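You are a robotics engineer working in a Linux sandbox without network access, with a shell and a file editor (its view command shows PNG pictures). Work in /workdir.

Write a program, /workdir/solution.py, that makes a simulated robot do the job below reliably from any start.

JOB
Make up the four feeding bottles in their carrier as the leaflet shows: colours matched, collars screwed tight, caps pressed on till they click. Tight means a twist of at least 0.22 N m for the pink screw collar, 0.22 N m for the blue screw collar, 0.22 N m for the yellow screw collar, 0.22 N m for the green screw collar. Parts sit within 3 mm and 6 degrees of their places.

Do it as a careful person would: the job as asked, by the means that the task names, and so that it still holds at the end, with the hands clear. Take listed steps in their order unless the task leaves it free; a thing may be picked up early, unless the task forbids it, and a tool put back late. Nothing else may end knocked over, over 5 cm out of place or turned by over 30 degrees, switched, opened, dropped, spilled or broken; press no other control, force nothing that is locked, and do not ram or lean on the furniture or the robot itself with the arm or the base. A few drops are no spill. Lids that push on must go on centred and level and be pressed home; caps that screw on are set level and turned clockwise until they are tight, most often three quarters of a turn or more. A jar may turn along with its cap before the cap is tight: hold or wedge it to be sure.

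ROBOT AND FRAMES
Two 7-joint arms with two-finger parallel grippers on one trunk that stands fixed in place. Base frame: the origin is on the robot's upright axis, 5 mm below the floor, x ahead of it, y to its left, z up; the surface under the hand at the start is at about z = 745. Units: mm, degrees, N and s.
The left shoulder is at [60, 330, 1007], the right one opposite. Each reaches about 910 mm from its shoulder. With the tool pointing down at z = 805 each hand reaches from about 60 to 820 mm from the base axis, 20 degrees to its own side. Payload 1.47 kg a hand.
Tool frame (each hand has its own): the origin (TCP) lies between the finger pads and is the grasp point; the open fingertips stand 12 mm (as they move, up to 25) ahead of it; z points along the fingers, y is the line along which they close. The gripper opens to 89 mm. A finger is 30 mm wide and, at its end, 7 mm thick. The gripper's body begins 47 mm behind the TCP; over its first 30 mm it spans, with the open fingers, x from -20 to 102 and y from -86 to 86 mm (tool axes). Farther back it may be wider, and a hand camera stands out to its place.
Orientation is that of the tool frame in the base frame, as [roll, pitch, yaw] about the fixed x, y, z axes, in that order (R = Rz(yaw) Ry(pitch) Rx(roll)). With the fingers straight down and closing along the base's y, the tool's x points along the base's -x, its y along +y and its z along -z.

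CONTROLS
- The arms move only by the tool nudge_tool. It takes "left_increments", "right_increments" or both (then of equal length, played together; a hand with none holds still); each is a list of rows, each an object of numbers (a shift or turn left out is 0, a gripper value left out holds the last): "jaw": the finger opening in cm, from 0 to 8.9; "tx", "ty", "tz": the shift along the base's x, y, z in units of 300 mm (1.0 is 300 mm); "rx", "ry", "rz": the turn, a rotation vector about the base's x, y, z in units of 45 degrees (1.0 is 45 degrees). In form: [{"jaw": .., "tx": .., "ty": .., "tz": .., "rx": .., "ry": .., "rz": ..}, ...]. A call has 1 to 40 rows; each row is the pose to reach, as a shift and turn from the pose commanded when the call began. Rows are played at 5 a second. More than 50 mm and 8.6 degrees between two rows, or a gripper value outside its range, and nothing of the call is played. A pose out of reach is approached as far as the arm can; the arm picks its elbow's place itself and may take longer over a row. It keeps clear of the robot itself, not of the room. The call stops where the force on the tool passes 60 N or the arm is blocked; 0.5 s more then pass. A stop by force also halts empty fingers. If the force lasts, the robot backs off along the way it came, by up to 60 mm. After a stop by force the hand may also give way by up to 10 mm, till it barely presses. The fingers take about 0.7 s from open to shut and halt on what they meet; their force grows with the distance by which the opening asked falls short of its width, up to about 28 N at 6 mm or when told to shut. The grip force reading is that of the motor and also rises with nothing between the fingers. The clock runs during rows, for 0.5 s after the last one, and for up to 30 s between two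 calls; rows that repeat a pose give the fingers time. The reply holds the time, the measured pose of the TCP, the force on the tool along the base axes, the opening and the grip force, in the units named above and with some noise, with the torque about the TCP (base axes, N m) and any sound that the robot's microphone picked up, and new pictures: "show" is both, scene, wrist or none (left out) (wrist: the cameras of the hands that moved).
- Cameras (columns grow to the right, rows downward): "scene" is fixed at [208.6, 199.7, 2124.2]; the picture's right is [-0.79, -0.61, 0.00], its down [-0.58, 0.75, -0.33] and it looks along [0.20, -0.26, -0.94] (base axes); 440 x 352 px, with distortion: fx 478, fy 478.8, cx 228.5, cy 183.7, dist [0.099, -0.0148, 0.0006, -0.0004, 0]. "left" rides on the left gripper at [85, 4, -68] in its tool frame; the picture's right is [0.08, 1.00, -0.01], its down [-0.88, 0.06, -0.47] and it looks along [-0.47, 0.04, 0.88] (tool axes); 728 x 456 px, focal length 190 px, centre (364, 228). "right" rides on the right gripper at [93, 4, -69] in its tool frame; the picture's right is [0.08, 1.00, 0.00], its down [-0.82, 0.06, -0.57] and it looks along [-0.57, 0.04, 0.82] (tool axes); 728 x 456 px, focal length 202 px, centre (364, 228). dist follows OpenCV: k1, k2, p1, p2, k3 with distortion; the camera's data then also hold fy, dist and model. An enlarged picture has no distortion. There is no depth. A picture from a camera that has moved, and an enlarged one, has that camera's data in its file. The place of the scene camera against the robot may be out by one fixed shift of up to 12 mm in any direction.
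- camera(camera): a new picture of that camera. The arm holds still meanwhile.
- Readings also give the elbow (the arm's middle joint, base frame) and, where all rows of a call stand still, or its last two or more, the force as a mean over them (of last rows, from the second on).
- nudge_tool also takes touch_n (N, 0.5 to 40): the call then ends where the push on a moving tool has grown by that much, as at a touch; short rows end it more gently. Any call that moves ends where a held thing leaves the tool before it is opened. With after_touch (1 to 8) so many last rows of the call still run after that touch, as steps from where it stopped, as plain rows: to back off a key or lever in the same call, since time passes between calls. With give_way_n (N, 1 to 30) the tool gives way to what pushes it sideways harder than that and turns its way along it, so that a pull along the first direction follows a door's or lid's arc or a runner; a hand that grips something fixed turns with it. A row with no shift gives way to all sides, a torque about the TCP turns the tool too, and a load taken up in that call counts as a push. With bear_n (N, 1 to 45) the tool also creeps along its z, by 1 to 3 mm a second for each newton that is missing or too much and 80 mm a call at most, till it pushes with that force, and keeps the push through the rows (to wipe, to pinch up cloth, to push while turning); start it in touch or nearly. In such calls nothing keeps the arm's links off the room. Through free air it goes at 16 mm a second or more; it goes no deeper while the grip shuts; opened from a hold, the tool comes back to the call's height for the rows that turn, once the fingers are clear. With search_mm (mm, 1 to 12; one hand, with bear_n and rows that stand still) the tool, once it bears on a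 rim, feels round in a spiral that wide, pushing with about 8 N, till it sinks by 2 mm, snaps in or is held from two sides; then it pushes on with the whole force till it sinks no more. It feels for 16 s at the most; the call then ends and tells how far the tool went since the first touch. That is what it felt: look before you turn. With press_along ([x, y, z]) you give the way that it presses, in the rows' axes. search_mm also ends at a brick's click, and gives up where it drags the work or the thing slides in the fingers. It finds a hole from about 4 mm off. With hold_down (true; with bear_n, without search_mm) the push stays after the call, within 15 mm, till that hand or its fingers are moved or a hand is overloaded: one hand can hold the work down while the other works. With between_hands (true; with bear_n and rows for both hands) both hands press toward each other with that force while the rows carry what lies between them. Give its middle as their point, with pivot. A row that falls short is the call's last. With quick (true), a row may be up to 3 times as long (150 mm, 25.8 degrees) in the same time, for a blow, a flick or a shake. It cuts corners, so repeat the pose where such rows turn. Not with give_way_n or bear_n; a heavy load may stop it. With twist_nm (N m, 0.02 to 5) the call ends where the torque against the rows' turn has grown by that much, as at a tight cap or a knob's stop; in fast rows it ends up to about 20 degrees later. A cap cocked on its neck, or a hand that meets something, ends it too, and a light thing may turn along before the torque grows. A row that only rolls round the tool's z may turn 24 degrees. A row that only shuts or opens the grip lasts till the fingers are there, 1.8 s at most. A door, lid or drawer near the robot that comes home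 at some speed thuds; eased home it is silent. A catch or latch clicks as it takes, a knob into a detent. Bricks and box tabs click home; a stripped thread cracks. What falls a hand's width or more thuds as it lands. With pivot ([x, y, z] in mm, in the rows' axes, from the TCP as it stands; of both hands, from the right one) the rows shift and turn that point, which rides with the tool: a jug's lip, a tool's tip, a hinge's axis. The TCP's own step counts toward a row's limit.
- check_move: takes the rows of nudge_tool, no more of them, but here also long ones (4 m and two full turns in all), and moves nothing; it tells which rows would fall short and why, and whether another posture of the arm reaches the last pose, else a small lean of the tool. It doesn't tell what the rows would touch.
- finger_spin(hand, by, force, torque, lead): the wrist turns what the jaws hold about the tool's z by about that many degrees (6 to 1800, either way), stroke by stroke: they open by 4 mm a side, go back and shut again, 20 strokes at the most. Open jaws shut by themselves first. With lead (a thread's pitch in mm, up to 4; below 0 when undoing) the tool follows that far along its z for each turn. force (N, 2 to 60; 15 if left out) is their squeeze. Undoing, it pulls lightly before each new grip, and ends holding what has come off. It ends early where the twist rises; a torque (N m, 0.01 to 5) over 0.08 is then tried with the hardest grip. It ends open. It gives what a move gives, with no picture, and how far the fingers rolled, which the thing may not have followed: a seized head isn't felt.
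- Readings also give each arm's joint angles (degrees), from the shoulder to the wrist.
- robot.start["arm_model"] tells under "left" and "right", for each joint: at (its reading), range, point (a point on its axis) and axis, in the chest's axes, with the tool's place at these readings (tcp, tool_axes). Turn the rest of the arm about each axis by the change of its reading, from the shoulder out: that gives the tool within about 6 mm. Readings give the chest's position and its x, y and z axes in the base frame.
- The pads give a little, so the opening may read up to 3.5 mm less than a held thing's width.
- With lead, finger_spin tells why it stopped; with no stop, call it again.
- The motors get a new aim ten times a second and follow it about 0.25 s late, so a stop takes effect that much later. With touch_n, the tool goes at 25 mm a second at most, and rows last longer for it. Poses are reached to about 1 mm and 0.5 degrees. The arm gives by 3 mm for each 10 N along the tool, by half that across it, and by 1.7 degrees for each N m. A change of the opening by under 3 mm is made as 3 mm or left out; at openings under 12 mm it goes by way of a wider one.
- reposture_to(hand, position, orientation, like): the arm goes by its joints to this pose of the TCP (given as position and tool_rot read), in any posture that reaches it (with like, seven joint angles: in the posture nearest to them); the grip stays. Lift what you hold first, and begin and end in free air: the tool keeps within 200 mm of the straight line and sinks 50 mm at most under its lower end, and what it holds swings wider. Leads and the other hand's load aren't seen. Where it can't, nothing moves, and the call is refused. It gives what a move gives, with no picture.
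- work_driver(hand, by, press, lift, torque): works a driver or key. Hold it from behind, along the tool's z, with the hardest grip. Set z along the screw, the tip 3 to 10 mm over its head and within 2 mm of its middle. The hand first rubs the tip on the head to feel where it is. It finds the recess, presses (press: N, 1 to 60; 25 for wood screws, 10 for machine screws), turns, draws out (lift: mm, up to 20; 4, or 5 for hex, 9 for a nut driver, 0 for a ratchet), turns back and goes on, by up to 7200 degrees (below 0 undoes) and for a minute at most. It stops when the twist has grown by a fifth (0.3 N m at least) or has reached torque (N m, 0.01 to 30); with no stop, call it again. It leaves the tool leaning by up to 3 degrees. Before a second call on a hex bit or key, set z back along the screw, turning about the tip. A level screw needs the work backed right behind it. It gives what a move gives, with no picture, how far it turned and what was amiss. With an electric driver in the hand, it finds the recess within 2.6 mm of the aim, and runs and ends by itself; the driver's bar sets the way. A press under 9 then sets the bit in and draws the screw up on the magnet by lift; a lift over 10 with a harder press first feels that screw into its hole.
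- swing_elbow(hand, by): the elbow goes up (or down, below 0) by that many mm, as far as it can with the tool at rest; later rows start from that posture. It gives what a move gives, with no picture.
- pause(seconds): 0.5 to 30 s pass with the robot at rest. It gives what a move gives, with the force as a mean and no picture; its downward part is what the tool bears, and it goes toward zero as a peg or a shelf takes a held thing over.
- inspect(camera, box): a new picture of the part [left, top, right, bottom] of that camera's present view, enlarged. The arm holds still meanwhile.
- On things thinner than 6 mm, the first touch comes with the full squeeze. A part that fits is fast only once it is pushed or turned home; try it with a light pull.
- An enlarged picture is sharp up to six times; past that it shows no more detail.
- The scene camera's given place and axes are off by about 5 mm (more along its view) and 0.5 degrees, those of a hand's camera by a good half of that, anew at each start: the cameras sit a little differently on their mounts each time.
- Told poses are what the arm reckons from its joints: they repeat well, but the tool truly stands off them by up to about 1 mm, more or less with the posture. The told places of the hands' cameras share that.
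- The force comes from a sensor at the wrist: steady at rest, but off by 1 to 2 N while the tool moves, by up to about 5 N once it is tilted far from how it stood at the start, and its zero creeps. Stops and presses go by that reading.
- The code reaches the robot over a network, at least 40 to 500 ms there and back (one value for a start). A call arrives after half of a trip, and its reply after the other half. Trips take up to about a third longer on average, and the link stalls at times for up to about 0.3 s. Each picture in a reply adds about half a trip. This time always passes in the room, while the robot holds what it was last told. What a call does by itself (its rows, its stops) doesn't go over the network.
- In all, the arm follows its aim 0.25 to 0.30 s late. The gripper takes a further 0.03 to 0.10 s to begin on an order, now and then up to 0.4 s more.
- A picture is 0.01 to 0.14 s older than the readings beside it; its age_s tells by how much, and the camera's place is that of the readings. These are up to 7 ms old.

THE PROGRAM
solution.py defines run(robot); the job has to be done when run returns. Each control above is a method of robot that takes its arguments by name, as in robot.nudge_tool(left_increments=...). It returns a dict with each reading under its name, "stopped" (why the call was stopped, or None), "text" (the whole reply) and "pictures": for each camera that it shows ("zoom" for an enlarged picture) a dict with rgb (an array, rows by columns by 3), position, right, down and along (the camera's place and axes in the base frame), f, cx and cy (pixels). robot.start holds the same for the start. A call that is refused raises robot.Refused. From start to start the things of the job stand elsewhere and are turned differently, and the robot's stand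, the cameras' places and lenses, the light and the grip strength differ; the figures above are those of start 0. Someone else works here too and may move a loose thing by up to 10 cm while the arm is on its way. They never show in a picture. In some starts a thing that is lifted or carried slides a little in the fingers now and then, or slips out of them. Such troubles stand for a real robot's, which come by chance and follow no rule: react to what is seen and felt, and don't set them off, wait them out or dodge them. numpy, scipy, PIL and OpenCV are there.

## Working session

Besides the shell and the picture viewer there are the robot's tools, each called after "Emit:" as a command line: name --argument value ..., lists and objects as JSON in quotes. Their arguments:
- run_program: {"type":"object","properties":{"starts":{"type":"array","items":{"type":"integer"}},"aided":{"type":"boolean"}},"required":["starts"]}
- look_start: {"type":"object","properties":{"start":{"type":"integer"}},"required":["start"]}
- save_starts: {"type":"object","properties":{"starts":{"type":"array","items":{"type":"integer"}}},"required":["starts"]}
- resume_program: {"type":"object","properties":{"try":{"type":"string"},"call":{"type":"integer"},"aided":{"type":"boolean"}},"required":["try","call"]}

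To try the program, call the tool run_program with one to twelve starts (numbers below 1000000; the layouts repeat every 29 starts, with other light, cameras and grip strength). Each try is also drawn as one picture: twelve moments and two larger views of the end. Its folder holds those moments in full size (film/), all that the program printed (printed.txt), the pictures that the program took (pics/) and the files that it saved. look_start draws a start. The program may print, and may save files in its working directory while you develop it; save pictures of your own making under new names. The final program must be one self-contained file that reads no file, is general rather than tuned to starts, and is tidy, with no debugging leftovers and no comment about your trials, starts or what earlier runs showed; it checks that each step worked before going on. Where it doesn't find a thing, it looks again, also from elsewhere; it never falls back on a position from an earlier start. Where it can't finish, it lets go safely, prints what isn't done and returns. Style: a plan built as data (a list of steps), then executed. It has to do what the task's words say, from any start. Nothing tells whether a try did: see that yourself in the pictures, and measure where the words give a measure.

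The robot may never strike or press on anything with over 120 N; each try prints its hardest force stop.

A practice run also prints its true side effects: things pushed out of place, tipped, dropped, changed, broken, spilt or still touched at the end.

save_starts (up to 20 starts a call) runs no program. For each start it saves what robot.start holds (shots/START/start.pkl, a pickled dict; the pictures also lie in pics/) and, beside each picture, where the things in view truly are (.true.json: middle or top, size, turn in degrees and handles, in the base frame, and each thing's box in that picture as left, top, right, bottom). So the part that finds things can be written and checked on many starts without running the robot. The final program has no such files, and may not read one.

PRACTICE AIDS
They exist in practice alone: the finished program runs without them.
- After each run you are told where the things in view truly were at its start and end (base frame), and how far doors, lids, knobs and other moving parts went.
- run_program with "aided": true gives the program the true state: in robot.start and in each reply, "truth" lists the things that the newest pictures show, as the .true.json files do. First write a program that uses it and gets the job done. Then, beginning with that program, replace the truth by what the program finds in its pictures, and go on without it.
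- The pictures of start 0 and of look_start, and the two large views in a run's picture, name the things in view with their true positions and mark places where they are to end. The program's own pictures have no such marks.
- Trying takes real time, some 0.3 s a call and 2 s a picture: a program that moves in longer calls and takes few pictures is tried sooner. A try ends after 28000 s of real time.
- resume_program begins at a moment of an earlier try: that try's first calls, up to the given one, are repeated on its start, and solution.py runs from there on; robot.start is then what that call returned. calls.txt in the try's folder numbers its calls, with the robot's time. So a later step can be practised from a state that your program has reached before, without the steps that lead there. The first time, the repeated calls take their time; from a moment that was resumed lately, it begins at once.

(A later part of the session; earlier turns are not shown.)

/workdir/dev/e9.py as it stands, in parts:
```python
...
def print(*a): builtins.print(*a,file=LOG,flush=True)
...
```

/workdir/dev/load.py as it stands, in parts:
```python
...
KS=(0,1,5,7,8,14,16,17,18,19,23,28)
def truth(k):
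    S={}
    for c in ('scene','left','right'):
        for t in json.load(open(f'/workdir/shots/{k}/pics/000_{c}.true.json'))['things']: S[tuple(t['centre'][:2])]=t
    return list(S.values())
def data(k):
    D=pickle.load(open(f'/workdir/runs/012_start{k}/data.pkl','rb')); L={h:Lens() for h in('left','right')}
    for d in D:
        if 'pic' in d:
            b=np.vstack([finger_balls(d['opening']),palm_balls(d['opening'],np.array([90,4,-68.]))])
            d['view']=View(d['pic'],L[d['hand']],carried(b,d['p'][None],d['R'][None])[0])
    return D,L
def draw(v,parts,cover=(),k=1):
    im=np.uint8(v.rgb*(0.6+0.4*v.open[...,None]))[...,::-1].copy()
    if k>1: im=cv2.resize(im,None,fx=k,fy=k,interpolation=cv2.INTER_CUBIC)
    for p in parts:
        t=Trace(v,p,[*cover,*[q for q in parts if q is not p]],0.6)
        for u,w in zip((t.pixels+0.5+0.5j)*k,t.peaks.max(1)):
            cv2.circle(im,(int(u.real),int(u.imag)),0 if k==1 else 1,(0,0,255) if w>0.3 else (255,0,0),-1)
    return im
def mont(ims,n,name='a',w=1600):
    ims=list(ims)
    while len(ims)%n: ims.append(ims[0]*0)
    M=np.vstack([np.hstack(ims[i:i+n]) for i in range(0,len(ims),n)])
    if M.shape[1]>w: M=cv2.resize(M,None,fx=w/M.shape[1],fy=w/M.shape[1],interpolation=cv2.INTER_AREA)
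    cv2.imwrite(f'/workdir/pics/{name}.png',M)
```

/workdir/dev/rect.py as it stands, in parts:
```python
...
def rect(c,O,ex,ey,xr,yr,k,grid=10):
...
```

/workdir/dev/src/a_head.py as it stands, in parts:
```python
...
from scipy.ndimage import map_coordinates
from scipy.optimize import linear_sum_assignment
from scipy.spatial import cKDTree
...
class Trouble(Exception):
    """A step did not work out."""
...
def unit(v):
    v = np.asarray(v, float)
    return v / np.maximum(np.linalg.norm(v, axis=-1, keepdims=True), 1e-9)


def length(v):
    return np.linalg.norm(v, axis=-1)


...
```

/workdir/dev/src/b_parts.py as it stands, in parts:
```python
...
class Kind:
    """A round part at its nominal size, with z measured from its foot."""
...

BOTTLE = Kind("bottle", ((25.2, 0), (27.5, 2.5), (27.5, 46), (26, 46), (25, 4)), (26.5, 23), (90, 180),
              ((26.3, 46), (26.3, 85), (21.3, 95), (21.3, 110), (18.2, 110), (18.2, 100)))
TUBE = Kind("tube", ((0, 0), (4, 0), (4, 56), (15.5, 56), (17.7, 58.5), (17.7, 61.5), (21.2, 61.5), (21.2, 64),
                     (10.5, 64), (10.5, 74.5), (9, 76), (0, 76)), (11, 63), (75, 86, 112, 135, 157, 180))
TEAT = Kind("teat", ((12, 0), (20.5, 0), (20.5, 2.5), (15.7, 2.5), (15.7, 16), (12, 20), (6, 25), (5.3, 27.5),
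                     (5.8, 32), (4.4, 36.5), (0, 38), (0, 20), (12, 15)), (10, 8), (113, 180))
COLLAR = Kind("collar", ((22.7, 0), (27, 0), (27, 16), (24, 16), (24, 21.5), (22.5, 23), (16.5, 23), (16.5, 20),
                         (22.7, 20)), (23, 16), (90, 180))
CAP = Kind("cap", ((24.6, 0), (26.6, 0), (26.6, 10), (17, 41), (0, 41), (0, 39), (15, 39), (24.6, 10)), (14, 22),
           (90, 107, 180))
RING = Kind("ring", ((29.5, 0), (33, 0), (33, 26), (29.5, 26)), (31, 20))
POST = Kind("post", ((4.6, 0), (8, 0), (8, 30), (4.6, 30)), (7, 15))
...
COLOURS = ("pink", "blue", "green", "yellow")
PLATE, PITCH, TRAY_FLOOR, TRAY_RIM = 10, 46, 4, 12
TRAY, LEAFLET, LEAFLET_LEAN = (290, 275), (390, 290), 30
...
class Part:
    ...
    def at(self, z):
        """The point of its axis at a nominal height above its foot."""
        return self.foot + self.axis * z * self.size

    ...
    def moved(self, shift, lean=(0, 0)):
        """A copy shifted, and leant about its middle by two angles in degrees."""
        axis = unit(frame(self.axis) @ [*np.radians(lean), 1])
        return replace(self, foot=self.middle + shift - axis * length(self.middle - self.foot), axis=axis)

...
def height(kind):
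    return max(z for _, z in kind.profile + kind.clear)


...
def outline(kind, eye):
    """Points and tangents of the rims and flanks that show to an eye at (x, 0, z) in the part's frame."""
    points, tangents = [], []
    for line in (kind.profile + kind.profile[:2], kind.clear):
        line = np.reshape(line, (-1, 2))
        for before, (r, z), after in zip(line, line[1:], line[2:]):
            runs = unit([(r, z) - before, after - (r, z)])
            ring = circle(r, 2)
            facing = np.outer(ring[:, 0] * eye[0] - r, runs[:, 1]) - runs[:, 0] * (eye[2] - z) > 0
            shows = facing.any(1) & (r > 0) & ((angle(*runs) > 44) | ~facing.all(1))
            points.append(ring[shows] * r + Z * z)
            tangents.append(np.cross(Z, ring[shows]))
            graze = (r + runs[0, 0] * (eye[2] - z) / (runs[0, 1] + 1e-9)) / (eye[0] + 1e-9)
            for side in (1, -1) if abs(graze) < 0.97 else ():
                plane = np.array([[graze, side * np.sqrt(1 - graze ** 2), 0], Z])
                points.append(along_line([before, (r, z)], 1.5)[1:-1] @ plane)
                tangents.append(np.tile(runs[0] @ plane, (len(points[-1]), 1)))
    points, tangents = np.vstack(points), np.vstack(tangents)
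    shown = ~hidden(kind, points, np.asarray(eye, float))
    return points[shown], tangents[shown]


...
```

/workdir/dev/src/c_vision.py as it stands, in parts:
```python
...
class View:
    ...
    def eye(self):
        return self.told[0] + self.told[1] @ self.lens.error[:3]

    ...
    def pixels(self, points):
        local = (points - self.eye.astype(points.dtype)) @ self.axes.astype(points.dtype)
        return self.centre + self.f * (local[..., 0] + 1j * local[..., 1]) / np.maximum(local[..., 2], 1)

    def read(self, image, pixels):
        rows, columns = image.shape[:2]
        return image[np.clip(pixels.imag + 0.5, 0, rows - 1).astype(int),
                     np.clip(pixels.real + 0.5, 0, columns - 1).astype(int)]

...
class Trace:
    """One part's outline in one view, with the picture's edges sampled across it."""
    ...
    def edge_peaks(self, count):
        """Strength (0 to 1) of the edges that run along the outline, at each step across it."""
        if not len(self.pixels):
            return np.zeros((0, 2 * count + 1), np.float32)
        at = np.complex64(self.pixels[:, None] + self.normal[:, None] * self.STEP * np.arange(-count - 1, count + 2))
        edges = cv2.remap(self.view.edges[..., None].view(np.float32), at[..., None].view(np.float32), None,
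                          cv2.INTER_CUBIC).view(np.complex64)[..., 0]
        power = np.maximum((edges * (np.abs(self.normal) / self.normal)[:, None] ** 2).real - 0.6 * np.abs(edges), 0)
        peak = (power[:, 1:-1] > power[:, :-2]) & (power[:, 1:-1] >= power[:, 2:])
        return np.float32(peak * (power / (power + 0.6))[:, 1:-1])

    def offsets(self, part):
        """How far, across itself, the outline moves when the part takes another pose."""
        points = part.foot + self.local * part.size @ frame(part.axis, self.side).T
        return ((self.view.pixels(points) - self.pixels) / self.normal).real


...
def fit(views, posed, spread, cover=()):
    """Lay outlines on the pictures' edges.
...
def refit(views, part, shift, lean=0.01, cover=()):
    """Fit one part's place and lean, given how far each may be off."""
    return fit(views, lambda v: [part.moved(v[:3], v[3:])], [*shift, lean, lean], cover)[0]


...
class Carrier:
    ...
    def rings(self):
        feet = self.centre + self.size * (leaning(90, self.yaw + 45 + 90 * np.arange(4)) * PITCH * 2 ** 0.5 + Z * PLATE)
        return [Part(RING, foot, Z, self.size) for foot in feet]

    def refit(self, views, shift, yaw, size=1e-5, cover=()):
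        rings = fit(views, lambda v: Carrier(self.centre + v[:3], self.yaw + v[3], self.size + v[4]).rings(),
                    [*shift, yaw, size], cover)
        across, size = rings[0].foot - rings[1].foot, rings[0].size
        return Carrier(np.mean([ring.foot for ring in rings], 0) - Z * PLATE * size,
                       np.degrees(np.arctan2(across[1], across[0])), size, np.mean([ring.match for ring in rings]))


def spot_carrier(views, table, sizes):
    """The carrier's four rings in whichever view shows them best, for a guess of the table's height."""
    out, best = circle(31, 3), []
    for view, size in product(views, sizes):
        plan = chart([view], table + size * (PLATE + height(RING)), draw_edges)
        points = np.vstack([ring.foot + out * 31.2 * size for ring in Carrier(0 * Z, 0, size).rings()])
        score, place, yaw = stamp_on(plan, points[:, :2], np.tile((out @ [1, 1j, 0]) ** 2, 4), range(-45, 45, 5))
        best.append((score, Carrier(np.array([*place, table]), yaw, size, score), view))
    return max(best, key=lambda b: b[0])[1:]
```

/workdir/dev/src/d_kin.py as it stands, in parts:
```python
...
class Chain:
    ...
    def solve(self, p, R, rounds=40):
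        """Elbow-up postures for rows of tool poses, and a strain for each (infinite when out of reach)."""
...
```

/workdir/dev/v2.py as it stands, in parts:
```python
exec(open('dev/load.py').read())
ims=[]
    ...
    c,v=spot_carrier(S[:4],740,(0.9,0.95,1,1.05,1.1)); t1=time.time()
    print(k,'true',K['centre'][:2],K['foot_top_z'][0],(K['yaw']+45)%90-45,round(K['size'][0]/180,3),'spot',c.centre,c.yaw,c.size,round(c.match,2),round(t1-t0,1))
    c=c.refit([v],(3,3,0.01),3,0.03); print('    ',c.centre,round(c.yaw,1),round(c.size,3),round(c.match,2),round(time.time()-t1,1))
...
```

View /workdir/pics/a.png

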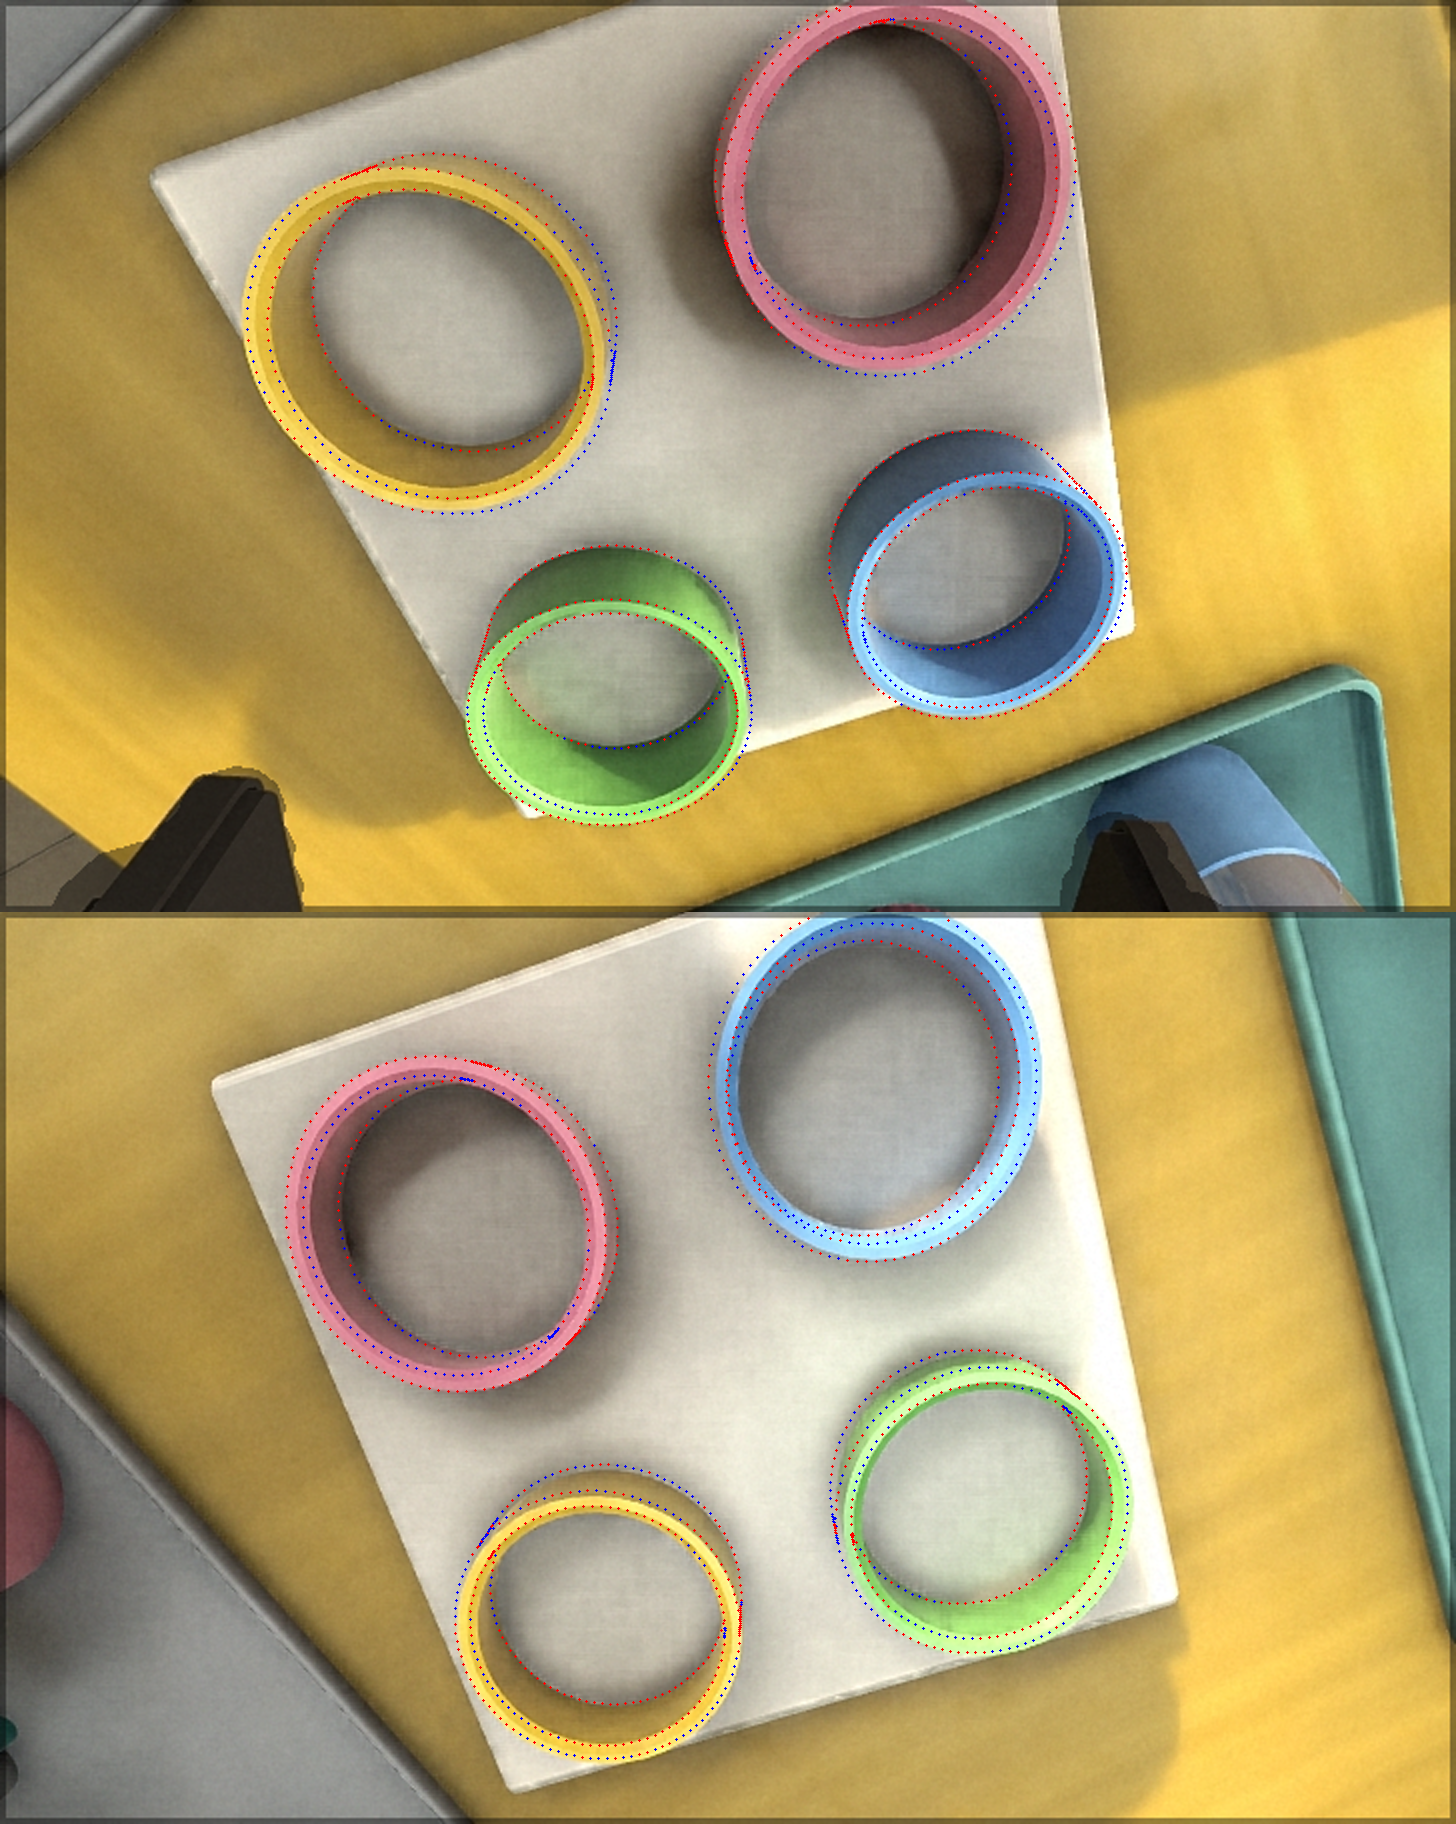

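```bash
cd /workdir && sed -i 's/((29.5, 0), (33, 0), (33, 26), (29.5, 26)), (31, 20)/((28.5, 0), (32, 0), (32, 26), (28.5, 26)), (30.2, 20)/' dev/src/b_parts.py && sed -i 's/out \* 31.2 \* size/out * RING.core[0] * size/' dev/src/c_vision.py && cat >> dev/load.py <<'EOF'
class Rims:
    def __init__(s): s.d={}
    def add(s,v,p,cover=(),win=1.3):
        t=Trace(v,p,cover,win); 
        if not len(t.peaks): return
        ac=(np.arange(t.peaks.shape[1])-t.peaks.shape[1]//2)*t.STEP
        d=ac[t.peaks.argmax(1)]/p.size; w=t.peaks.max(1); l=t.local.copy()
        t.local=l+0.1*unit(l*[1,1,0]); a=t.offsets(p)*10/p.size; t.local=l+0.1*Z; b=t.offsets(p)*10/p.size
        V=np.array(p.kind.profile+p.kind.clear,float); rz=np.c_[length(l[:,:2]),l[:,2]]
        for i in range(len(l)):
            j=length(V-rz[i]).argmin()
            key=('rim',*V[j]) if length(V[j]-rz[i])<0.01 else ('flank',round(rz[i,0]/3)*3,round(rz[i,1]/6)*6)
            s.d.setdefault((p.kind.name,)+key,[]).append((a[i],b[i],d[i],w[i]))
    def show(s):
        for k in sorted(s.d,key=lambda k:(k[0],k[3],k[2])):
            A=np.array(s.d[k]); g=A[A[:,3]>0.6]
            if len(A)<25: continue
            if len(g)<5: print(k[0],k[1],float(k[2]),float(k[3]),len(A),'unseen'); continue
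            x=np.zeros(2)
            for _ in range(10):
                w=1/(1+((g[:,2]-g[:,:2]@x)/0.3)**2); x=np.linalg.solve(g[:,:2].T*w@g[:,:2]+0.01*w.sum()*np.eye(2),g[:,:2].T*w@g[:,2])
            print(k[0],k[1],float(k[2]),float(k[3]),'n',len(A),'seen %.2f'%(len(g)/len(A)),'dr,dz',x,'mad %.2f'%np.median(abs(g[:,2]-g[:,:2]@x)))
EOF
cat > dev/v3.py <<'EOF'
exec(open('dev/load.py').read())
R=Rims(); M=[]; PP=[]
for k in KS:
    if k in (16,28): continue
    D,L=data(k); K=truth(k)[0]
    for d in D:
        if d['kind']=='carrier':
            c=Carrier(np.array([*K['centre'][:2],K['foot_top_z'][0]]),K['yaw'],K['size'][0]/180).refit([d['view']],(4,4,4),1.5)
            def posed(v):
                T=Rot.from_rotvec(v[3:6],degrees=True).as_matrix()
                return [replace(r,foot=c.centre+v[:3]+T@((r.foot-c.centre)*[1+v[6],1+v[6],1]),axis=T@Z) for r in c.rings()]
            rs=fit([d['view']],posed,[1,1,1,.5,.5,.3,.005]); PP.append(length(rs[0].foot-rs[1].foot)/2/c.size)
            M.append(np.mean([r.match for r in rs]))
            for r in rs: R.add(d['view'],r,[q for q in rs if q is not r])
R.show(); print(np.percentile(M,[0,10,50]),np.percentile(PP,[10,50,90]))
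EOF
python3 dev/v3.py
```

```text
ring rim 28.5 0.0 n 12373 seen 0.94 dr,dz [0.06 1.36] mad 0.16
ring flank 30.0 0.0 n 52 seen 1.00 dr,dz [-0.23 -0.  ] mad 0.08
ring rim 32.0 0.0 n 8061 seen 0.98 dr,dz [0.24 0.81] mad 0.12
ring flank 33.0 0.0 n 814 seen 1.00 dr,dz [ 0.22 -0.  ] mad 0.37
ring flank 27.0 6.0 n 32 seen 1.00 dr,dz [-0.22  0.  ] mad 0.10
ring flank 30.0 6.0 n 134 seen 1.00 dr,dz [-0.22  0.  ] mad 0.08
ring flank 33.0 6.0 n 1625 seen 1.00 dr,dz [ 0.22 -0.  ] mad 0.38
ring flank 27.0 12.0 n 50 seen 1.00 dr,dz [-0.32 -0.  ] mad 0.17
ring flank 30.0 12.0 n 207 seen 1.00 dr,dz [-0.26  0.  ] mad 0.12
ring flank 33.0 12.0 n 1624 seen 1.00 dr,dz [ 0.22 -0.  ] mad 0.35
ring flank 27.0 18.0 n 147 seen 1.00 dr,dz [-0.42  0.  ] mad 0.13
ring flank 30.0 18.0 n 475 seen 1.00 dr,dz [-0.36  0.  ] mad 0.10
ring flank 33.0 18.0 n 1621 seen 1.00 dr,dz [ 0.36 -0.  ] mad 0.20
ring flank 27.0 24.0 n 287 seen 1.00 dr,dz [-0.39  0.  ] mad 0.10
ring flank 30.0 24.0 n 877 seen 0.99 dr,dz [-0.4  0. ] mad 0.12
ring flank 33.0 24.0 n 1215 seen 1.00 dr,dz [ 0.48 -0.  ] mad 0.10
ring rim 28.5 26.0 n 21050 seen 0.98 dr,dz [-0.16 -0.09] mad 0.11
ring rim 32.0 26.0 n 23377 seen 0.98 dr,dz [0.2  0.11] mad 0.42
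[0.52 0.59 0.62] [45.85 46.17 46.22]
```

```bash
cd /workdir && sed -i 's/((28.5, 0), (32, 0), (32, 26), (28.5, 26)), (30.2, 20)/((28.4, 0), (32.4, 0), (32.4, 24.3), (31.7, 25), (28.4, 25)), (30.3, 20)/; s/= 10, 46, 4, 12/= 10, 46.2, 4, 12/; s/angle(\*runs) > 44/angle(*runs) > 50/' dev/src/b_parts.py && sed -i 's|(power / (power + 0.6))|(power ** 1.5 / (power ** 1.5 + 2))|' dev/src/c_vision.py && python3 dev/v3.py | grep -v flank
cat >> dev/src/c_vision.py <<'EOF'

def calibrate(lens, views, carrier, plate=None):
    """Find a camera's mount error from views of the carrier from several sides; returns the carrier.

    plate is the height of the carrier's plate where a touch has told it.
    """
    def jostled(start, v):
        spin = Rot.from_rotvec(v[3:], degrees=True).as_matrix()
        return [replace(r, foot=start.centre + v[:3] + spin @ (r.foot - start.centre), axis=spin @ Z)
                for r in start.rings()]

    def marks(view, rings):
        return view.pixels(np.array([ring.at(z) for ring in rings for z in (0, height(RING))]))

    def misses(v):
        lens.error = v[:6]
        rings = Carrier(v[6:9], *v[9:]).rings()
        off = np.concatenate([(marks(view, rings) - seen) * length(view.eye - v[6:9]) / view.f for view, seen in good])
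        level = (v[8] - carrier.centre[2]) / 30 if plate is None else v[8] + PLATE * v[10] - plate
        return np.r_[off.real, off.imag, v[:3] / 8, v[3:6] * 1.2, level]

    good = []
    for view in views:
        rough = carrier.refit([view], (5, 5, 5), 1.5)
        rings = fit([view], lambda v: jostled(rough, v), [1, 1, 1, 0.5, 0.5, 0.3])
        if np.median([ring.match for ring in rings]) > 0.5:
            good.append((view, marks(view, rings)))
    if len(good) < 3:
        raise Trouble("the carrier is not where it was seen")
    v = least_squares(misses, np.r_[lens.error, carrier.centre, carrier.yaw, carrier.size], x_scale="jac").x
    if np.abs(misses(v)).max() > 2:
        lens.error = np.zeros(6)
        raise Trouble("the views of the carrier disagree")
    return Carrier(v[6:9], *v[9:], 1.0)

EOF
sed -i 's/import linear_sum_assignment/import least_squares, linear_sum_assignment/; /map_coordinates/d' dev/src/a_head.py
cat >> dev/load.py <<'EOF'
def calibrated(k,touch=True):
    D,L=data(k); S=[d['view'] for d in D if d['kind']=='survey']; K=truth(k)[0]
    c0=Carrier(np.array([*K['centre'][:2],K['foot_top_z'][0]+3]),K['yaw']+1,K['size'][0]/180*0.99); C={}
    for h in L:
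        z=[d['z'] for d in D if d['kind']=='touch' and d['hand']==h][0]+0.3
        C[h]=calibrate(L[h],[d['view'] for d in D if d['kind']=='carrier' and d['hand']==h],c0,z if touch else None)
    return D,L,C,K
EOF
cat > dev/v4.py <<'EOF'
exec(open('dev/load.py').read())
for k in KS:
    if k in (16,28): continue
    for touch in (1,0):
        D,L,C,K=calibrated(k,touch)
        print(k,touch,*[x for h in L for x in (C[h].centre-[*K['centre'][:2],K['foot_top_z'][0]],'%.3f'%(C[h].size/K['size'][0]*180),L[h].error if touch else '')])
EOF
python3 dev/v4.py
```

```text
ring rim 28.4 0.0 n 12467 seen 0.88 dr,dz [0.1 0.4] mad 0.10
ring rim 32.4 0.0 n 8101 seen 0.93 dr,dz [0.06 0.34] mad 0.08
ring rim 32.4 24.3 n 15328 seen 0.96 dr,dz [ 0.49 -0.51] mad 0.34
ring rim 28.4 25.0 n 21054 seen 1.00 dr,dz [-0.06 -0.27] mad 0.08
ring rim 31.7 25.0 n 150 seen 0.61 dr,dz [0.19 0.06] mad 0.11
[0.61 0.66 0.71] [46.1  46.16 46.21]
0 1 [0.04 0.2  0.12] 0.997 [-1.03  1.41 -0.45  0.09  0.23  0.13] [-0.31 -0.59  0.04] 0.996 [-0.32  4.01 -0.55  0.03  0.24  0.16]
0 0 [ 0.11  0.15 -0.77] 0.998  [-0.31 -0.58 -2.58] 0.997 
1 1 [0.34 0.4  0.72] 0.996 [-0.2   1.48  4.34 -0.19  0.07  0.07] [ 0.03  0.47 -0.59] 0.999 [-1.82 -2.17  2.43 -0.17  0.16  0.09]
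1 0 [-0.89  1.16  3.74] 0.994  [-0.62  0.21  2.98] 0.997 
5 1 [-0.18 -0.59  0.32] 0.993 [ 0.38  3.29  1.17 -0.09  0.12  0.06] [-0.13 -0.41  0.11] 0.992 [-0.23 -0.33 -3.39  0.23 -0.22 -0.13]
5 0 [-0.18 -0.6  -0.32] 0.994  [-0.12 -0.4  -2.53] 0.993 
7 1 [ 0.28  1.18 -0.08] 0.995 [5.14 2.38 1.13 0.04 0.41 0.16] [ 0.21  0.17 -0.14] 0.991 [-0.16  2.06  1.34 -0.21 -0.22 -0.13]
7 0 [ 0.28  1.18 -0.15] 0.995  [0.21 0.16 0.18] 0.991 
8 1 [-0.32  1.43 -0.07] 1.002 [ 1.13  3.22  3.72 -0.1  -0.28 -0.17] [-0.73  0.97  0.19] 0.995 [-1.88 -1.24  0.28 -0.09  0.23  0.14]
8 0 [-0.33  1.43  2.02] 1.000  [-0.73  0.97  1.53] 0.994 
14 1 [ 0.23  0.37 -0.09] 0.995 [ 1.33 -1.3   0.33 -0.01  0.14  0.04] [0.02 0.37 0.16] 0.998 [-1.85 -0.88  0.94 -0.17  0.11 -0.02]
14 0 [0.23 0.37 1.26] 0.994  [-0.31  0.12  1.71] 0.997 
17 1 [-0.58 -0.14 -0.08] 1.002 [ 0.74 -0.04  0.63  0.37 -0.27 -0.15] [-0.63  0.84 -0.37] 1.000 [-1.62  0.84  0.33  0.16  0.1   0.1 ]
17 0 [-0.58 -0.14  0.69] 1.002  [-0.63  0.83 -0.24] 1.000 
18 1 [ 0.43  0.15 -0.41] 0.990 [-0.41  3.77 -2.64 -0.    0.21  0.11] [ 0.6  -0.04 -0.97] 0.995 [ 0.02  0.16  2.28 -0.05  0.03  0.03]
18 0 [ 0.43  0.15 -4.45] 0.992  [ 0.6  -0.05  1.45] 0.994 
19 1 [-1.07 -1.45 -0.61] 0.992 [ 2.09  0.24 -4.92  0.27 -0.24 -0.23] [ 0.3  -0.55  0.37] 0.996 [ 0.02 -2.95  0.19 -0.34  0.15  0.13]
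19 0 [-1.08 -1.46 -4.71] 0.994  [ 0.22 -0.61  2.24] 0.995 
23 1 [-0.24 -0.29  2.03] 0.996 [ 4.22 -1.26  2.86  0.29  0.15  0.06] [-0.42 -0.91  0.2 ] 0.995 [ 0.62 -0.94  3.19  0.08 -0.17  0.06]
23 0 [-0.63 -0.14  5.35] 0.995  [-1.83 -1.83  3.36] 0.993 
```

```bash
cd /workdir && sed -i 's/((28.4, 0), (32.4, 0), (32.4, 24.3), (31.7, 25), (28.4, 25))/((28.3, 0), (32.3, 0), (32.3, 24.2), (28.2, 24.2))/; s/= 10, 46.2, 4, 12/= 10, 46, 4, 12/' dev/src/b_parts.py && python3 dev/v3.py | grep -v flank
cat > dev/v5.py <<'EOF'
exec(open('dev/load.py').read())
KD={'bottle':BOTTLE,'tube':TUBE,'latex':TEAT,'collar':COLLAR,'cap':CAP}
def kind_of(t):
    kd=[v for n,v in KD.items() if n in t['name']][0]
    return kd,{TUBE:'teal',TEAT:'latex',CAP:None}.get(kd,t['name'].split()[0])
if __name__=='__main__':
  R=Rims(); ims=[]; E={}
  for k in KS:
    if k in (16,28): continue
    D,L,C,K=calibrated(k); s=np.mean([c.size for c in C.values()])
    for d in D:
        if d['kind']!='part' or d['thing']['tilt']>3: continue
        t=d['thing']; kd,col=kind_of(t); v=d['view']; c=C[d['hand']]
        z=c.centre[2]+4*s*(t['foot_top_z'][0]-K['foot_top_z'][0]>2)
        p0=Part(kd,np.array([*t['centre'][:2],z]),Z,s,col)
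        p=refit([v],p0.moved([2,-2,0]),(3,3,0.5)); R.add(v,p)
        q=refit([v],p0.moved([2,-2,0]),(3,3,3),2)
        E.setdefault(kd.name,[]).append([*(p.foot-p0.foot),p.match,*(q.middle-p0.middle),q.tilt,q.match])
        if k==7: ims.append(draw(v,[p])[:,130:-130])
  R.show()
  for n in E: print(n,np.median(E[n],0),np.std(E[n],0))
  mont(ims,3)
EOF
python3 dev/v5.py
```

```text
ring rim 28.3 0.0 n 12161 seen 0.89 dr,dz [-0.05  0.25] mad 0.08
ring rim 32.3 0.0 n 8146 seen 0.93 dr,dz [0.07 0.06] mad 0.09
ring rim 28.2 24.2 n 20833 seen 1.00 dr,dz [ 0.01 -0.24] mad 0.09
ring rim 32.3 24.2 n 23580 seen 0.98 dr,dz [0.13 1.31] mad 0.10
[0.64 0.7  0.74] [45.9  45.93 45.99]
bottle rim 25.2 0.0 n 538 seen 0.78 dr,dz [-0.05  0.34] mad 0.18
bottle rim 27.5 2.5 n 176 seen 0.89 dr,dz [-0.2   0.01] mad 0.06
bottle rim 25.0 4.0 n 75 seen 0.83 dr,dz [-0.29  0.04] mad 0.29
bottle flank 27.0 6.0 n 48 seen 1.00 dr,dz [-0.17 -0.  ] mad 0.03
bottle flank 27.0 12.0 n 48 seen 1.00 dr,dz [-0.14 -0.  ] mad 0.01
bottle flank 27.0 18.0 n 48 seen 1.00 dr,dz [-0.14 -0.  ] mad 0.01
bottle flank 27.0 24.0 n 48 seen 1.00 dr,dz [-0.13  0.  ] mad 0.02
bottle flank 27.0 30.0 n 64 seen 1.00 dr,dz [-0.17 -0.02] mad 0.17
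bottle flank 27.0 36.0 n 56 seen 1.00 dr,dz [-0.18 -0.05] mad 0.18
bottle flank 27.0 42.0 n 88 seen 1.00 dr,dz [ 0.05 -0.19] mad 0.20
bottle rim 26.0 46.0 n 820 seen 0.74 dr,dz [0.37 0.35] mad 0.16
bottle rim 27.5 46.0 n 870 seen 0.79 dr,dz [-0.17 -0.54] mad 0.58
bottle flank 27.0 48.0 n 36 seen 1.00 dr,dz [ 0.03 -0.  ] mad 0.17
bottle flank 27.0 54.0 n 48 seen 1.00 dr,dz [-0.12  0.  ] mad 0.12
bottle flank 27.0 60.0 n 48 seen 1.00 dr,dz [-0.19  0.  ] mad 0.33
bottle flank 27.0 66.0 n 48 seen 0.96 dr,dz [-0.06  0.  ] mad 0.15
bottle flank 27.0 72.0 n 60 seen 0.97 dr,dz [-0.05  0.  ] mad 0.10
bottle flank 27.0 78.0 n 48 seen 1.00 dr,dz [ 0.02 -0.  ] mad 0.08
bottle flank 27.0 84.0 n 32 seen 0.97 dr,dz [0.06 0.51] mad 0.10
bottle rim 26.3 85.0 n 550 seen 0.96 dr,dz [0.25 0.71] mad 0.19
bottle flank 24.0 90.0 n 40 seen 0.88 dr,dz [0.57 0.28] mad 0.48
bottle rim 21.3 95.0 n 428 seen 0.97 dr,dz [ 0.36 -0.49] mad 0.55
bottle flank 21.0 96.0 n 32 seen 0.94 dr,dz [ 0.41 -0.59] mad 0.19
bottle flank 21.0 102.0 n 60 seen 1.00 dr,dz [0.65 0.  ] mad 0.14
bottle flank 21.0 108.0 n 36 seen 1.00 dr,dz [0.56 0.  ] mad 0.27
bottle rim 18.2 110.0 n 580 seen 0.92 dr,dz [ 0.59 -0.14] mad 0.26
bottle rim 21.3 110.0 n 670 seen 0.90 dr,dz [ 0.14 -0.02] mad 0.28
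collar rim 22.7 0.0 n 95 seen 0.83 dr,dz [-0.03  0.14] mad 0.26
collar rim 27.0 0.0 n 171 seen 0.78 dr,dz [ 0.13 -0.37] mad 0.23
collar flank 27.0 6.0 n 40 seen 1.00 dr,dz [ 0.36 -0.  ] mad 0.21
collar flank 27.0 12.0 n 40 seen 1.00 dr,dz [ 0.38 -0.  ] mad 0.20
collar rim 24.0 16.0 n 169 seen 0.77 dr,dz [-0.28 -0.34] mad 0.29
collar rim 27.0 16.0 n 425 seen 0.99 dr,dz [0.38 0.12] mad 0.20
collar flank 24.0 18.0 n 30 seen 0.57 dr,dz [-0.31  0.  ] mad 0.16
collar rim 16.5 20.0 n 145 seen 0.67 dr,dz [0.25 1.78] mad 0.23
collar rim 24.0 21.5 n 223 seen 0.79 dr,dz [-0.62 -0.28] mad 0.48
collar rim 16.5 23.0 n 260 seen 1.00 dr,dz [-0.03  0.26] mad 0.09
teat rim 20.5 0.0 n 272 seen 1.00 dr,dz [0.08 1.09] mad 0.20
teat rim 15.7 2.5 n 232 seen 0.84 dr,dz [-0.01  0.46] mad 0.10
teat rim 20.5 2.5 n 526 seen 0.99 dr,dz [0.58 0.93] mad 0.12
teat flank 15.0 6.0 n 80 seen 0.90 dr,dz [ 0.11 -0.  ] mad 0.11
teat flank 15.0 12.0 n 100 seen 0.97 dr,dz [ 0.09 -0.  ] mad 0.09
teat rim 15.7 16.0 n 276 seen 0.97 dr,dz [-0.01  0.33] mad 0.15
teat flank 6.0 30.0 n 60 seen 0.87 dr,dz [-0.13  0.01] mad 0.30
teat rim 5.8 32.0 n 64 seen 0.94 dr,dz [0.12 0.68] mad 0.24
teat flank 6.0 36.0 n 60 seen 0.95 dr,dz [0.27 0.08] mad 0.14
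teat rim 4.4 36.5 n 140 seen 0.94 dr,dz [0.1  1.14] mad 0.09
tube rim 4.0 0.0 n 35 seen 0.51 dr,dz [-0.15 -0.24] mad 0.09
tube flank 3.0 6.0 n 40 seen 0.50 dr,dz [-0.1  0. ] mad 0.10
tube rim 21.2 61.5 n 270 seen 1.00 dr,dz [-0.18  0.18] mad 0.09
tube rim 10.5 64.0 n 164 seen 0.65 dr,dz [ 0.37 -0.32] mad 0.12
tube rim 21.2 64.0 n 670 seen 1.00 dr,dz [ 0.02 -0.34] mad 0.12
tube flank 12.0 66.0 n 54 seen 0.74 dr,dz [ 0.41 -0.  ] mad 0.12
tube flank 12.0 72.0 n 72 seen 0.60 dr,dz [ 0.45 -0.  ] mad 0.03
tube rim 10.5 74.5 n 180 seen 0.84 dr,dz [-0.52 -0.6 ] mad 0.42
tube [ 0.   -0.03 -0.03  0.7   0.06 -0.14 -0.01  0.51  0.71] [0.47 0.55 0.06 0.04 0.54 0.57 0.55 0.24 0.04]
collar [-0.09 -0.06  0.24  0.57  0.59 -0.03  2.44  0.3   0.62] [0.37 1.09 0.04 0.04 0.38 1.08 0.35 0.09 0.03]
bottle [-0.17  0.19  0.07  0.6  -0.04  0.3   0.83  0.6   0.68] [0.34 0.37 0.08 0.07 0.47 0.42 1.65 0.29 0.06]
teat [0.39 0.43 0.12 0.63 1.12 0.43 2.4  0.47 0.71] [0.13 0.52 0.02 0.04 0.19 0.44 0.89 0.19 0.05]
```

View /workdir/pics/a.png

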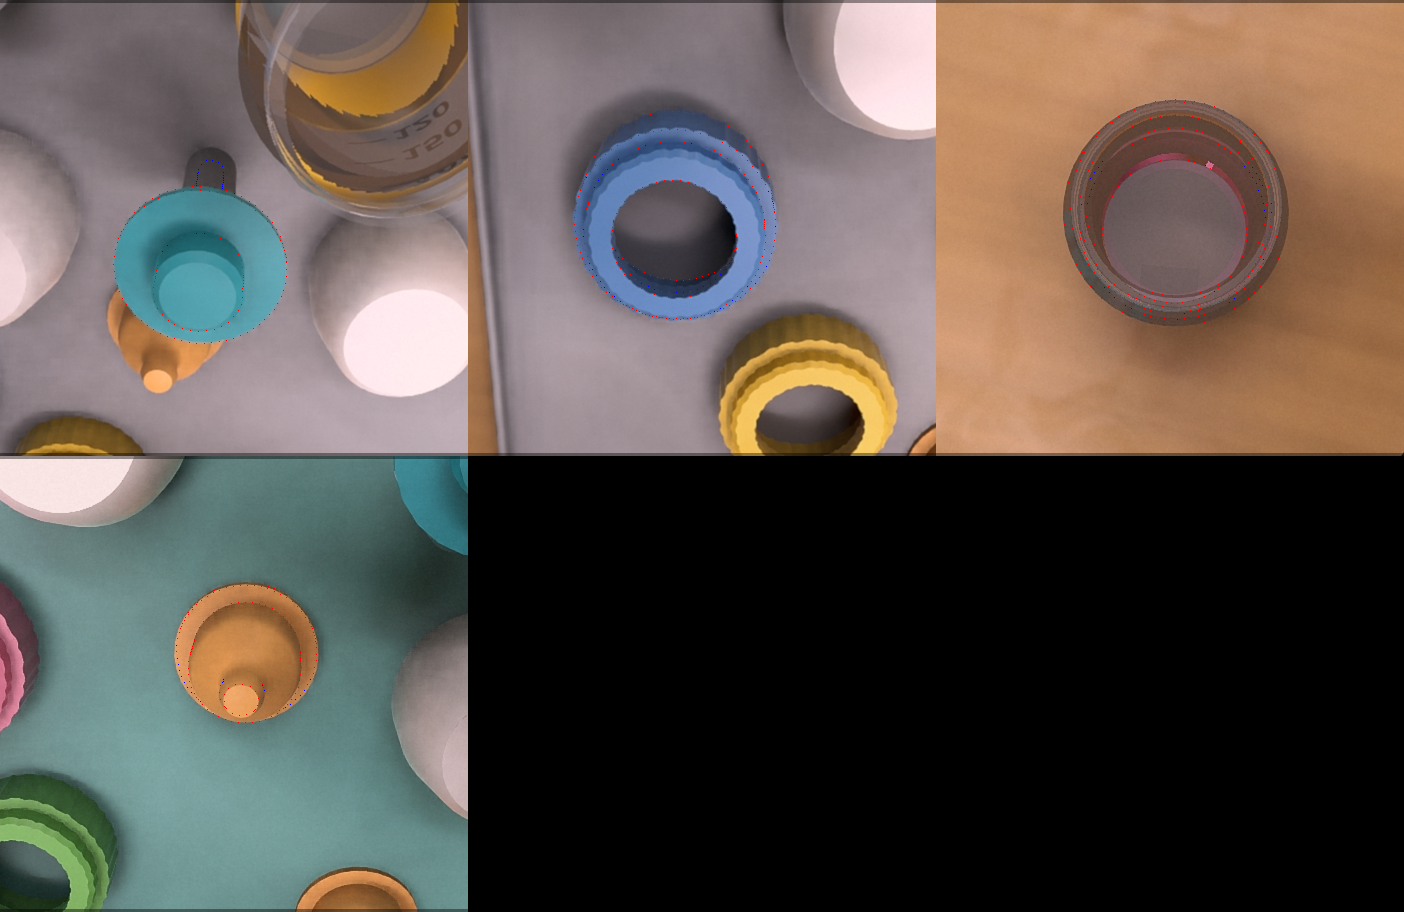

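```bash
cd /workdir && python3 - <<'EOF'
import re
s=open('dev/src/b_parts.py').read()
a=s.index('BOTTLE = Kind'); b=s.index('HUES =')
s=s[:a]+'''BOTTLE = Kind("bottle", ((25.1, 0), (27.35, 2.5), (27.35, 46), (26.3, 46), (24.8, 4)), (26.5, 23), (90, 180),
              ((26.3, 46), (26.4, 85.5), (21.7, 94.5), (21.5, 110), (18.8, 110), (18.8, 100)))
TUBE = Kind("tube", ((0, 0), (3.9, 0), (3.9, 56), (15.5, 56), (17.7, 58.5), (17.7, 61.6), (21.1, 61.6), (21.1, 63.8),
                     (10.9, 63.8), (10.9, 74), (9.6, 75.8), (0, 75.8)), (11, 63), (75, 86, 112, 135, 157, 180))
TEAT = Kind("teat", ((12, 0), (21, 0), (21, 2.8), (15.8, 2.8), (15.8, 16.2), (12, 20), (6, 25), (5.3, 27.5),
                     (5.9, 32.6), (4.5, 37.6), (0, 37.6), (0, 20), (12, 15)), (10, 8), (113, 180))
COLLAR = Kind("collar", ((22.7, 0), (27.3, 0), (27.3, 16), (23.7, 16), (23.5, 23), (16.5, 23), (16.5, 21.5),
                         (22.7, 20)), (23, 16), (90, 180))
CAP = Kind("cap", ((24.6, 0), (26.6, 0), (26.6, 10), (17, 41), (0, 41), (0, 39), (15, 39), (24.6, 10)), (14, 22),
           (90, 107, 180))
RING = Kind("ring", ((28.3, 0), (32.4, 0), (32.4, 25.5), (28.3, 24)), (30.3, 20))
POST = Kind("post", ((4.6, 0), (8, 0), (8, 30), (4.6, 30)), (7, 15))

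'''+s[b:]
open('dev/src/b_parts.py','w').write(s)
EOF
python3 dev/v5.py | grep -v flank | awk '{ if ($2!="rim" || 1) print }' | cut -c1-130
cat > dev/v6.py <<'EOF'
exec(open('dev/load.py').read())
sys.path.insert(0,'dev')
from rect import rect
h=pickle.load(open('runs/010_start2/held_cap.pkl','rb')); p=np.array(h['right_position']); c=pickle.load(open('runs/010_start2/s_cap.pkl','rb'))['pictures']['zoom']
ex=unit(np.cross(c['along'],Z)); im=rect(c,p-[0,0,25.5],ex,Z,(-40,40),(-10,55),7)[...,::-1]
cv2.imwrite('pics/a.png',np.hstack([im[:455],cv2.imread('runs/011_start2/pics/177_zoom.png')[:455]]))
EOF
python3 dev/v6.py
```

```text
bottle rim 25.1 0.0 n 374 seen 0.75 dr,dz [0.   0.38] mad 0.20
bottle rim 27.35 2.5 n 176 seen 0.90 dr,dz [-0.06 -0.14] mad 0.06
bottle rim 24.8 4.0 n 161 seen 0.80 dr,dz [-0.2  -0.02] mad 0.39
bottle rim 26.3 46.0 n 830 seen 0.76 dr,dz [0.1  0.31] mad 0.21
bottle rim 27.35 46.0 n 860 seen 0.77 dr,dz [-0.19 -0.34] mad 0.60
bottle rim 26.4 85.5 n 556 seen 0.96 dr,dz [0.09 0.6 ] mad 0.12
bottle rim 21.7 94.5 n 437 seen 0.99 dr,dz [ 0.33 -0.33] mad 0.48
bottle rim 18.8 110.0 n 600 seen 0.94 dr,dz [ 0.   -0.11] mad 0.19
bottle rim 21.5 110.0 n 680 seen 0.89 dr,dz [-0.02 -0.05] mad 0.17
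collar rim 22.7 0.0 n 105 seen 0.85 dr,dz [-0.06  0.06] mad 0.28
collar rim 27.3 0.0 n 173 seen 0.77 dr,dz [-0.06 -0.18] mad 0.19
collar rim 23.7 16.0 n 167 seen 0.79 dr,dz [-0.1  -0.42] mad 0.38
collar rim 27.3 16.0 n 430 seen 0.99 dr,dz [0.08 0.01] mad 0.21
collar rim 16.5 21.5 n 145 seen 1.00 dr,dz [0.13 1.11] mad 0.13
collar rim 16.5 23.0 n 260 seen 1.00 dr,dz [-0.03  0.14] mad 0.09
collar rim 23.5 23.0 n 370 seen 0.90 dr,dz [ 0.09 -1.52] mad 0.52
teat rim 21.0 0.0 n 276 seen 1.00 dr,dz [-0.23  1.15] mad 0.16
teat rim 15.8 2.8 n 248 seen 0.85 dr,dz [0.08 0.19] mad 0.06
teat rim 21.0 2.8 n 561 seen 1.00 dr,dz [0.14 0.27] mad 0.07
teat rim 15.8 16.2 n 276 seen 0.98 dr,dz [-0.13 -0.15] mad 0.14
teat rim 5.9 32.6 n 62 seen 0.90 dr,dz [0.05 0.02] mad 0.15
teat rim 4.5 37.6 n 150 seen 0.96 dr,dz [ 0.04 -0.1 ] mad 0.07
tube rim 3.9 0.0 n 35 seen 0.51 dr,dz [-0.01 -0.33] mad 0.09
tube rim 21.1 61.6 n 270 seen 1.00 dr,dz [-0.1   0.02] mad 0.10
tube rim 10.9 63.8 n 164 seen 0.54 dr,dz [ 0.   -0.23] mad 0.08
tube rim 21.1 63.8 n 670 seen 1.00 dr,dz [ 0.1  -0.25] mad 0.11
tube rim 10.9 74.0 n 190 seen 0.79 dr,dz [ 0.12 -1.34] mad 0.27
tube rim 9.6 75.8 n 310 seen 0.78 dr,dz [-0.61  0.02] mad 0.05
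tube [ 0.07 -0.03  0.02  0.68  0.29 -0.14  0.19  0.33  0.69] [0.46 0.58 0.07 0.04 0.63 0.52 0.53 0.2  0.04]
collar [-0.08  0.07  0.24  0.65  0.29  0.01  1.36  0.3   0.65] [0.39 1.06 0.09 0.04 0.4  1.05 0.42 0.16 0.04]
bottle [-0.08  0.27  0.12  0.67 -0.09  0.3   0.32  0.15  0.68] [0.33 0.39 0.2  0.07 0.33 0.39 0.63 0.3  0.07]
teat [0.22 0.27 0.03 0.78 0.5  0.36 0.51 0.49 0.8 ] [0.12 0.49 0.04 0.05 0.2  0.48 0.47 0.07 0.04]
```

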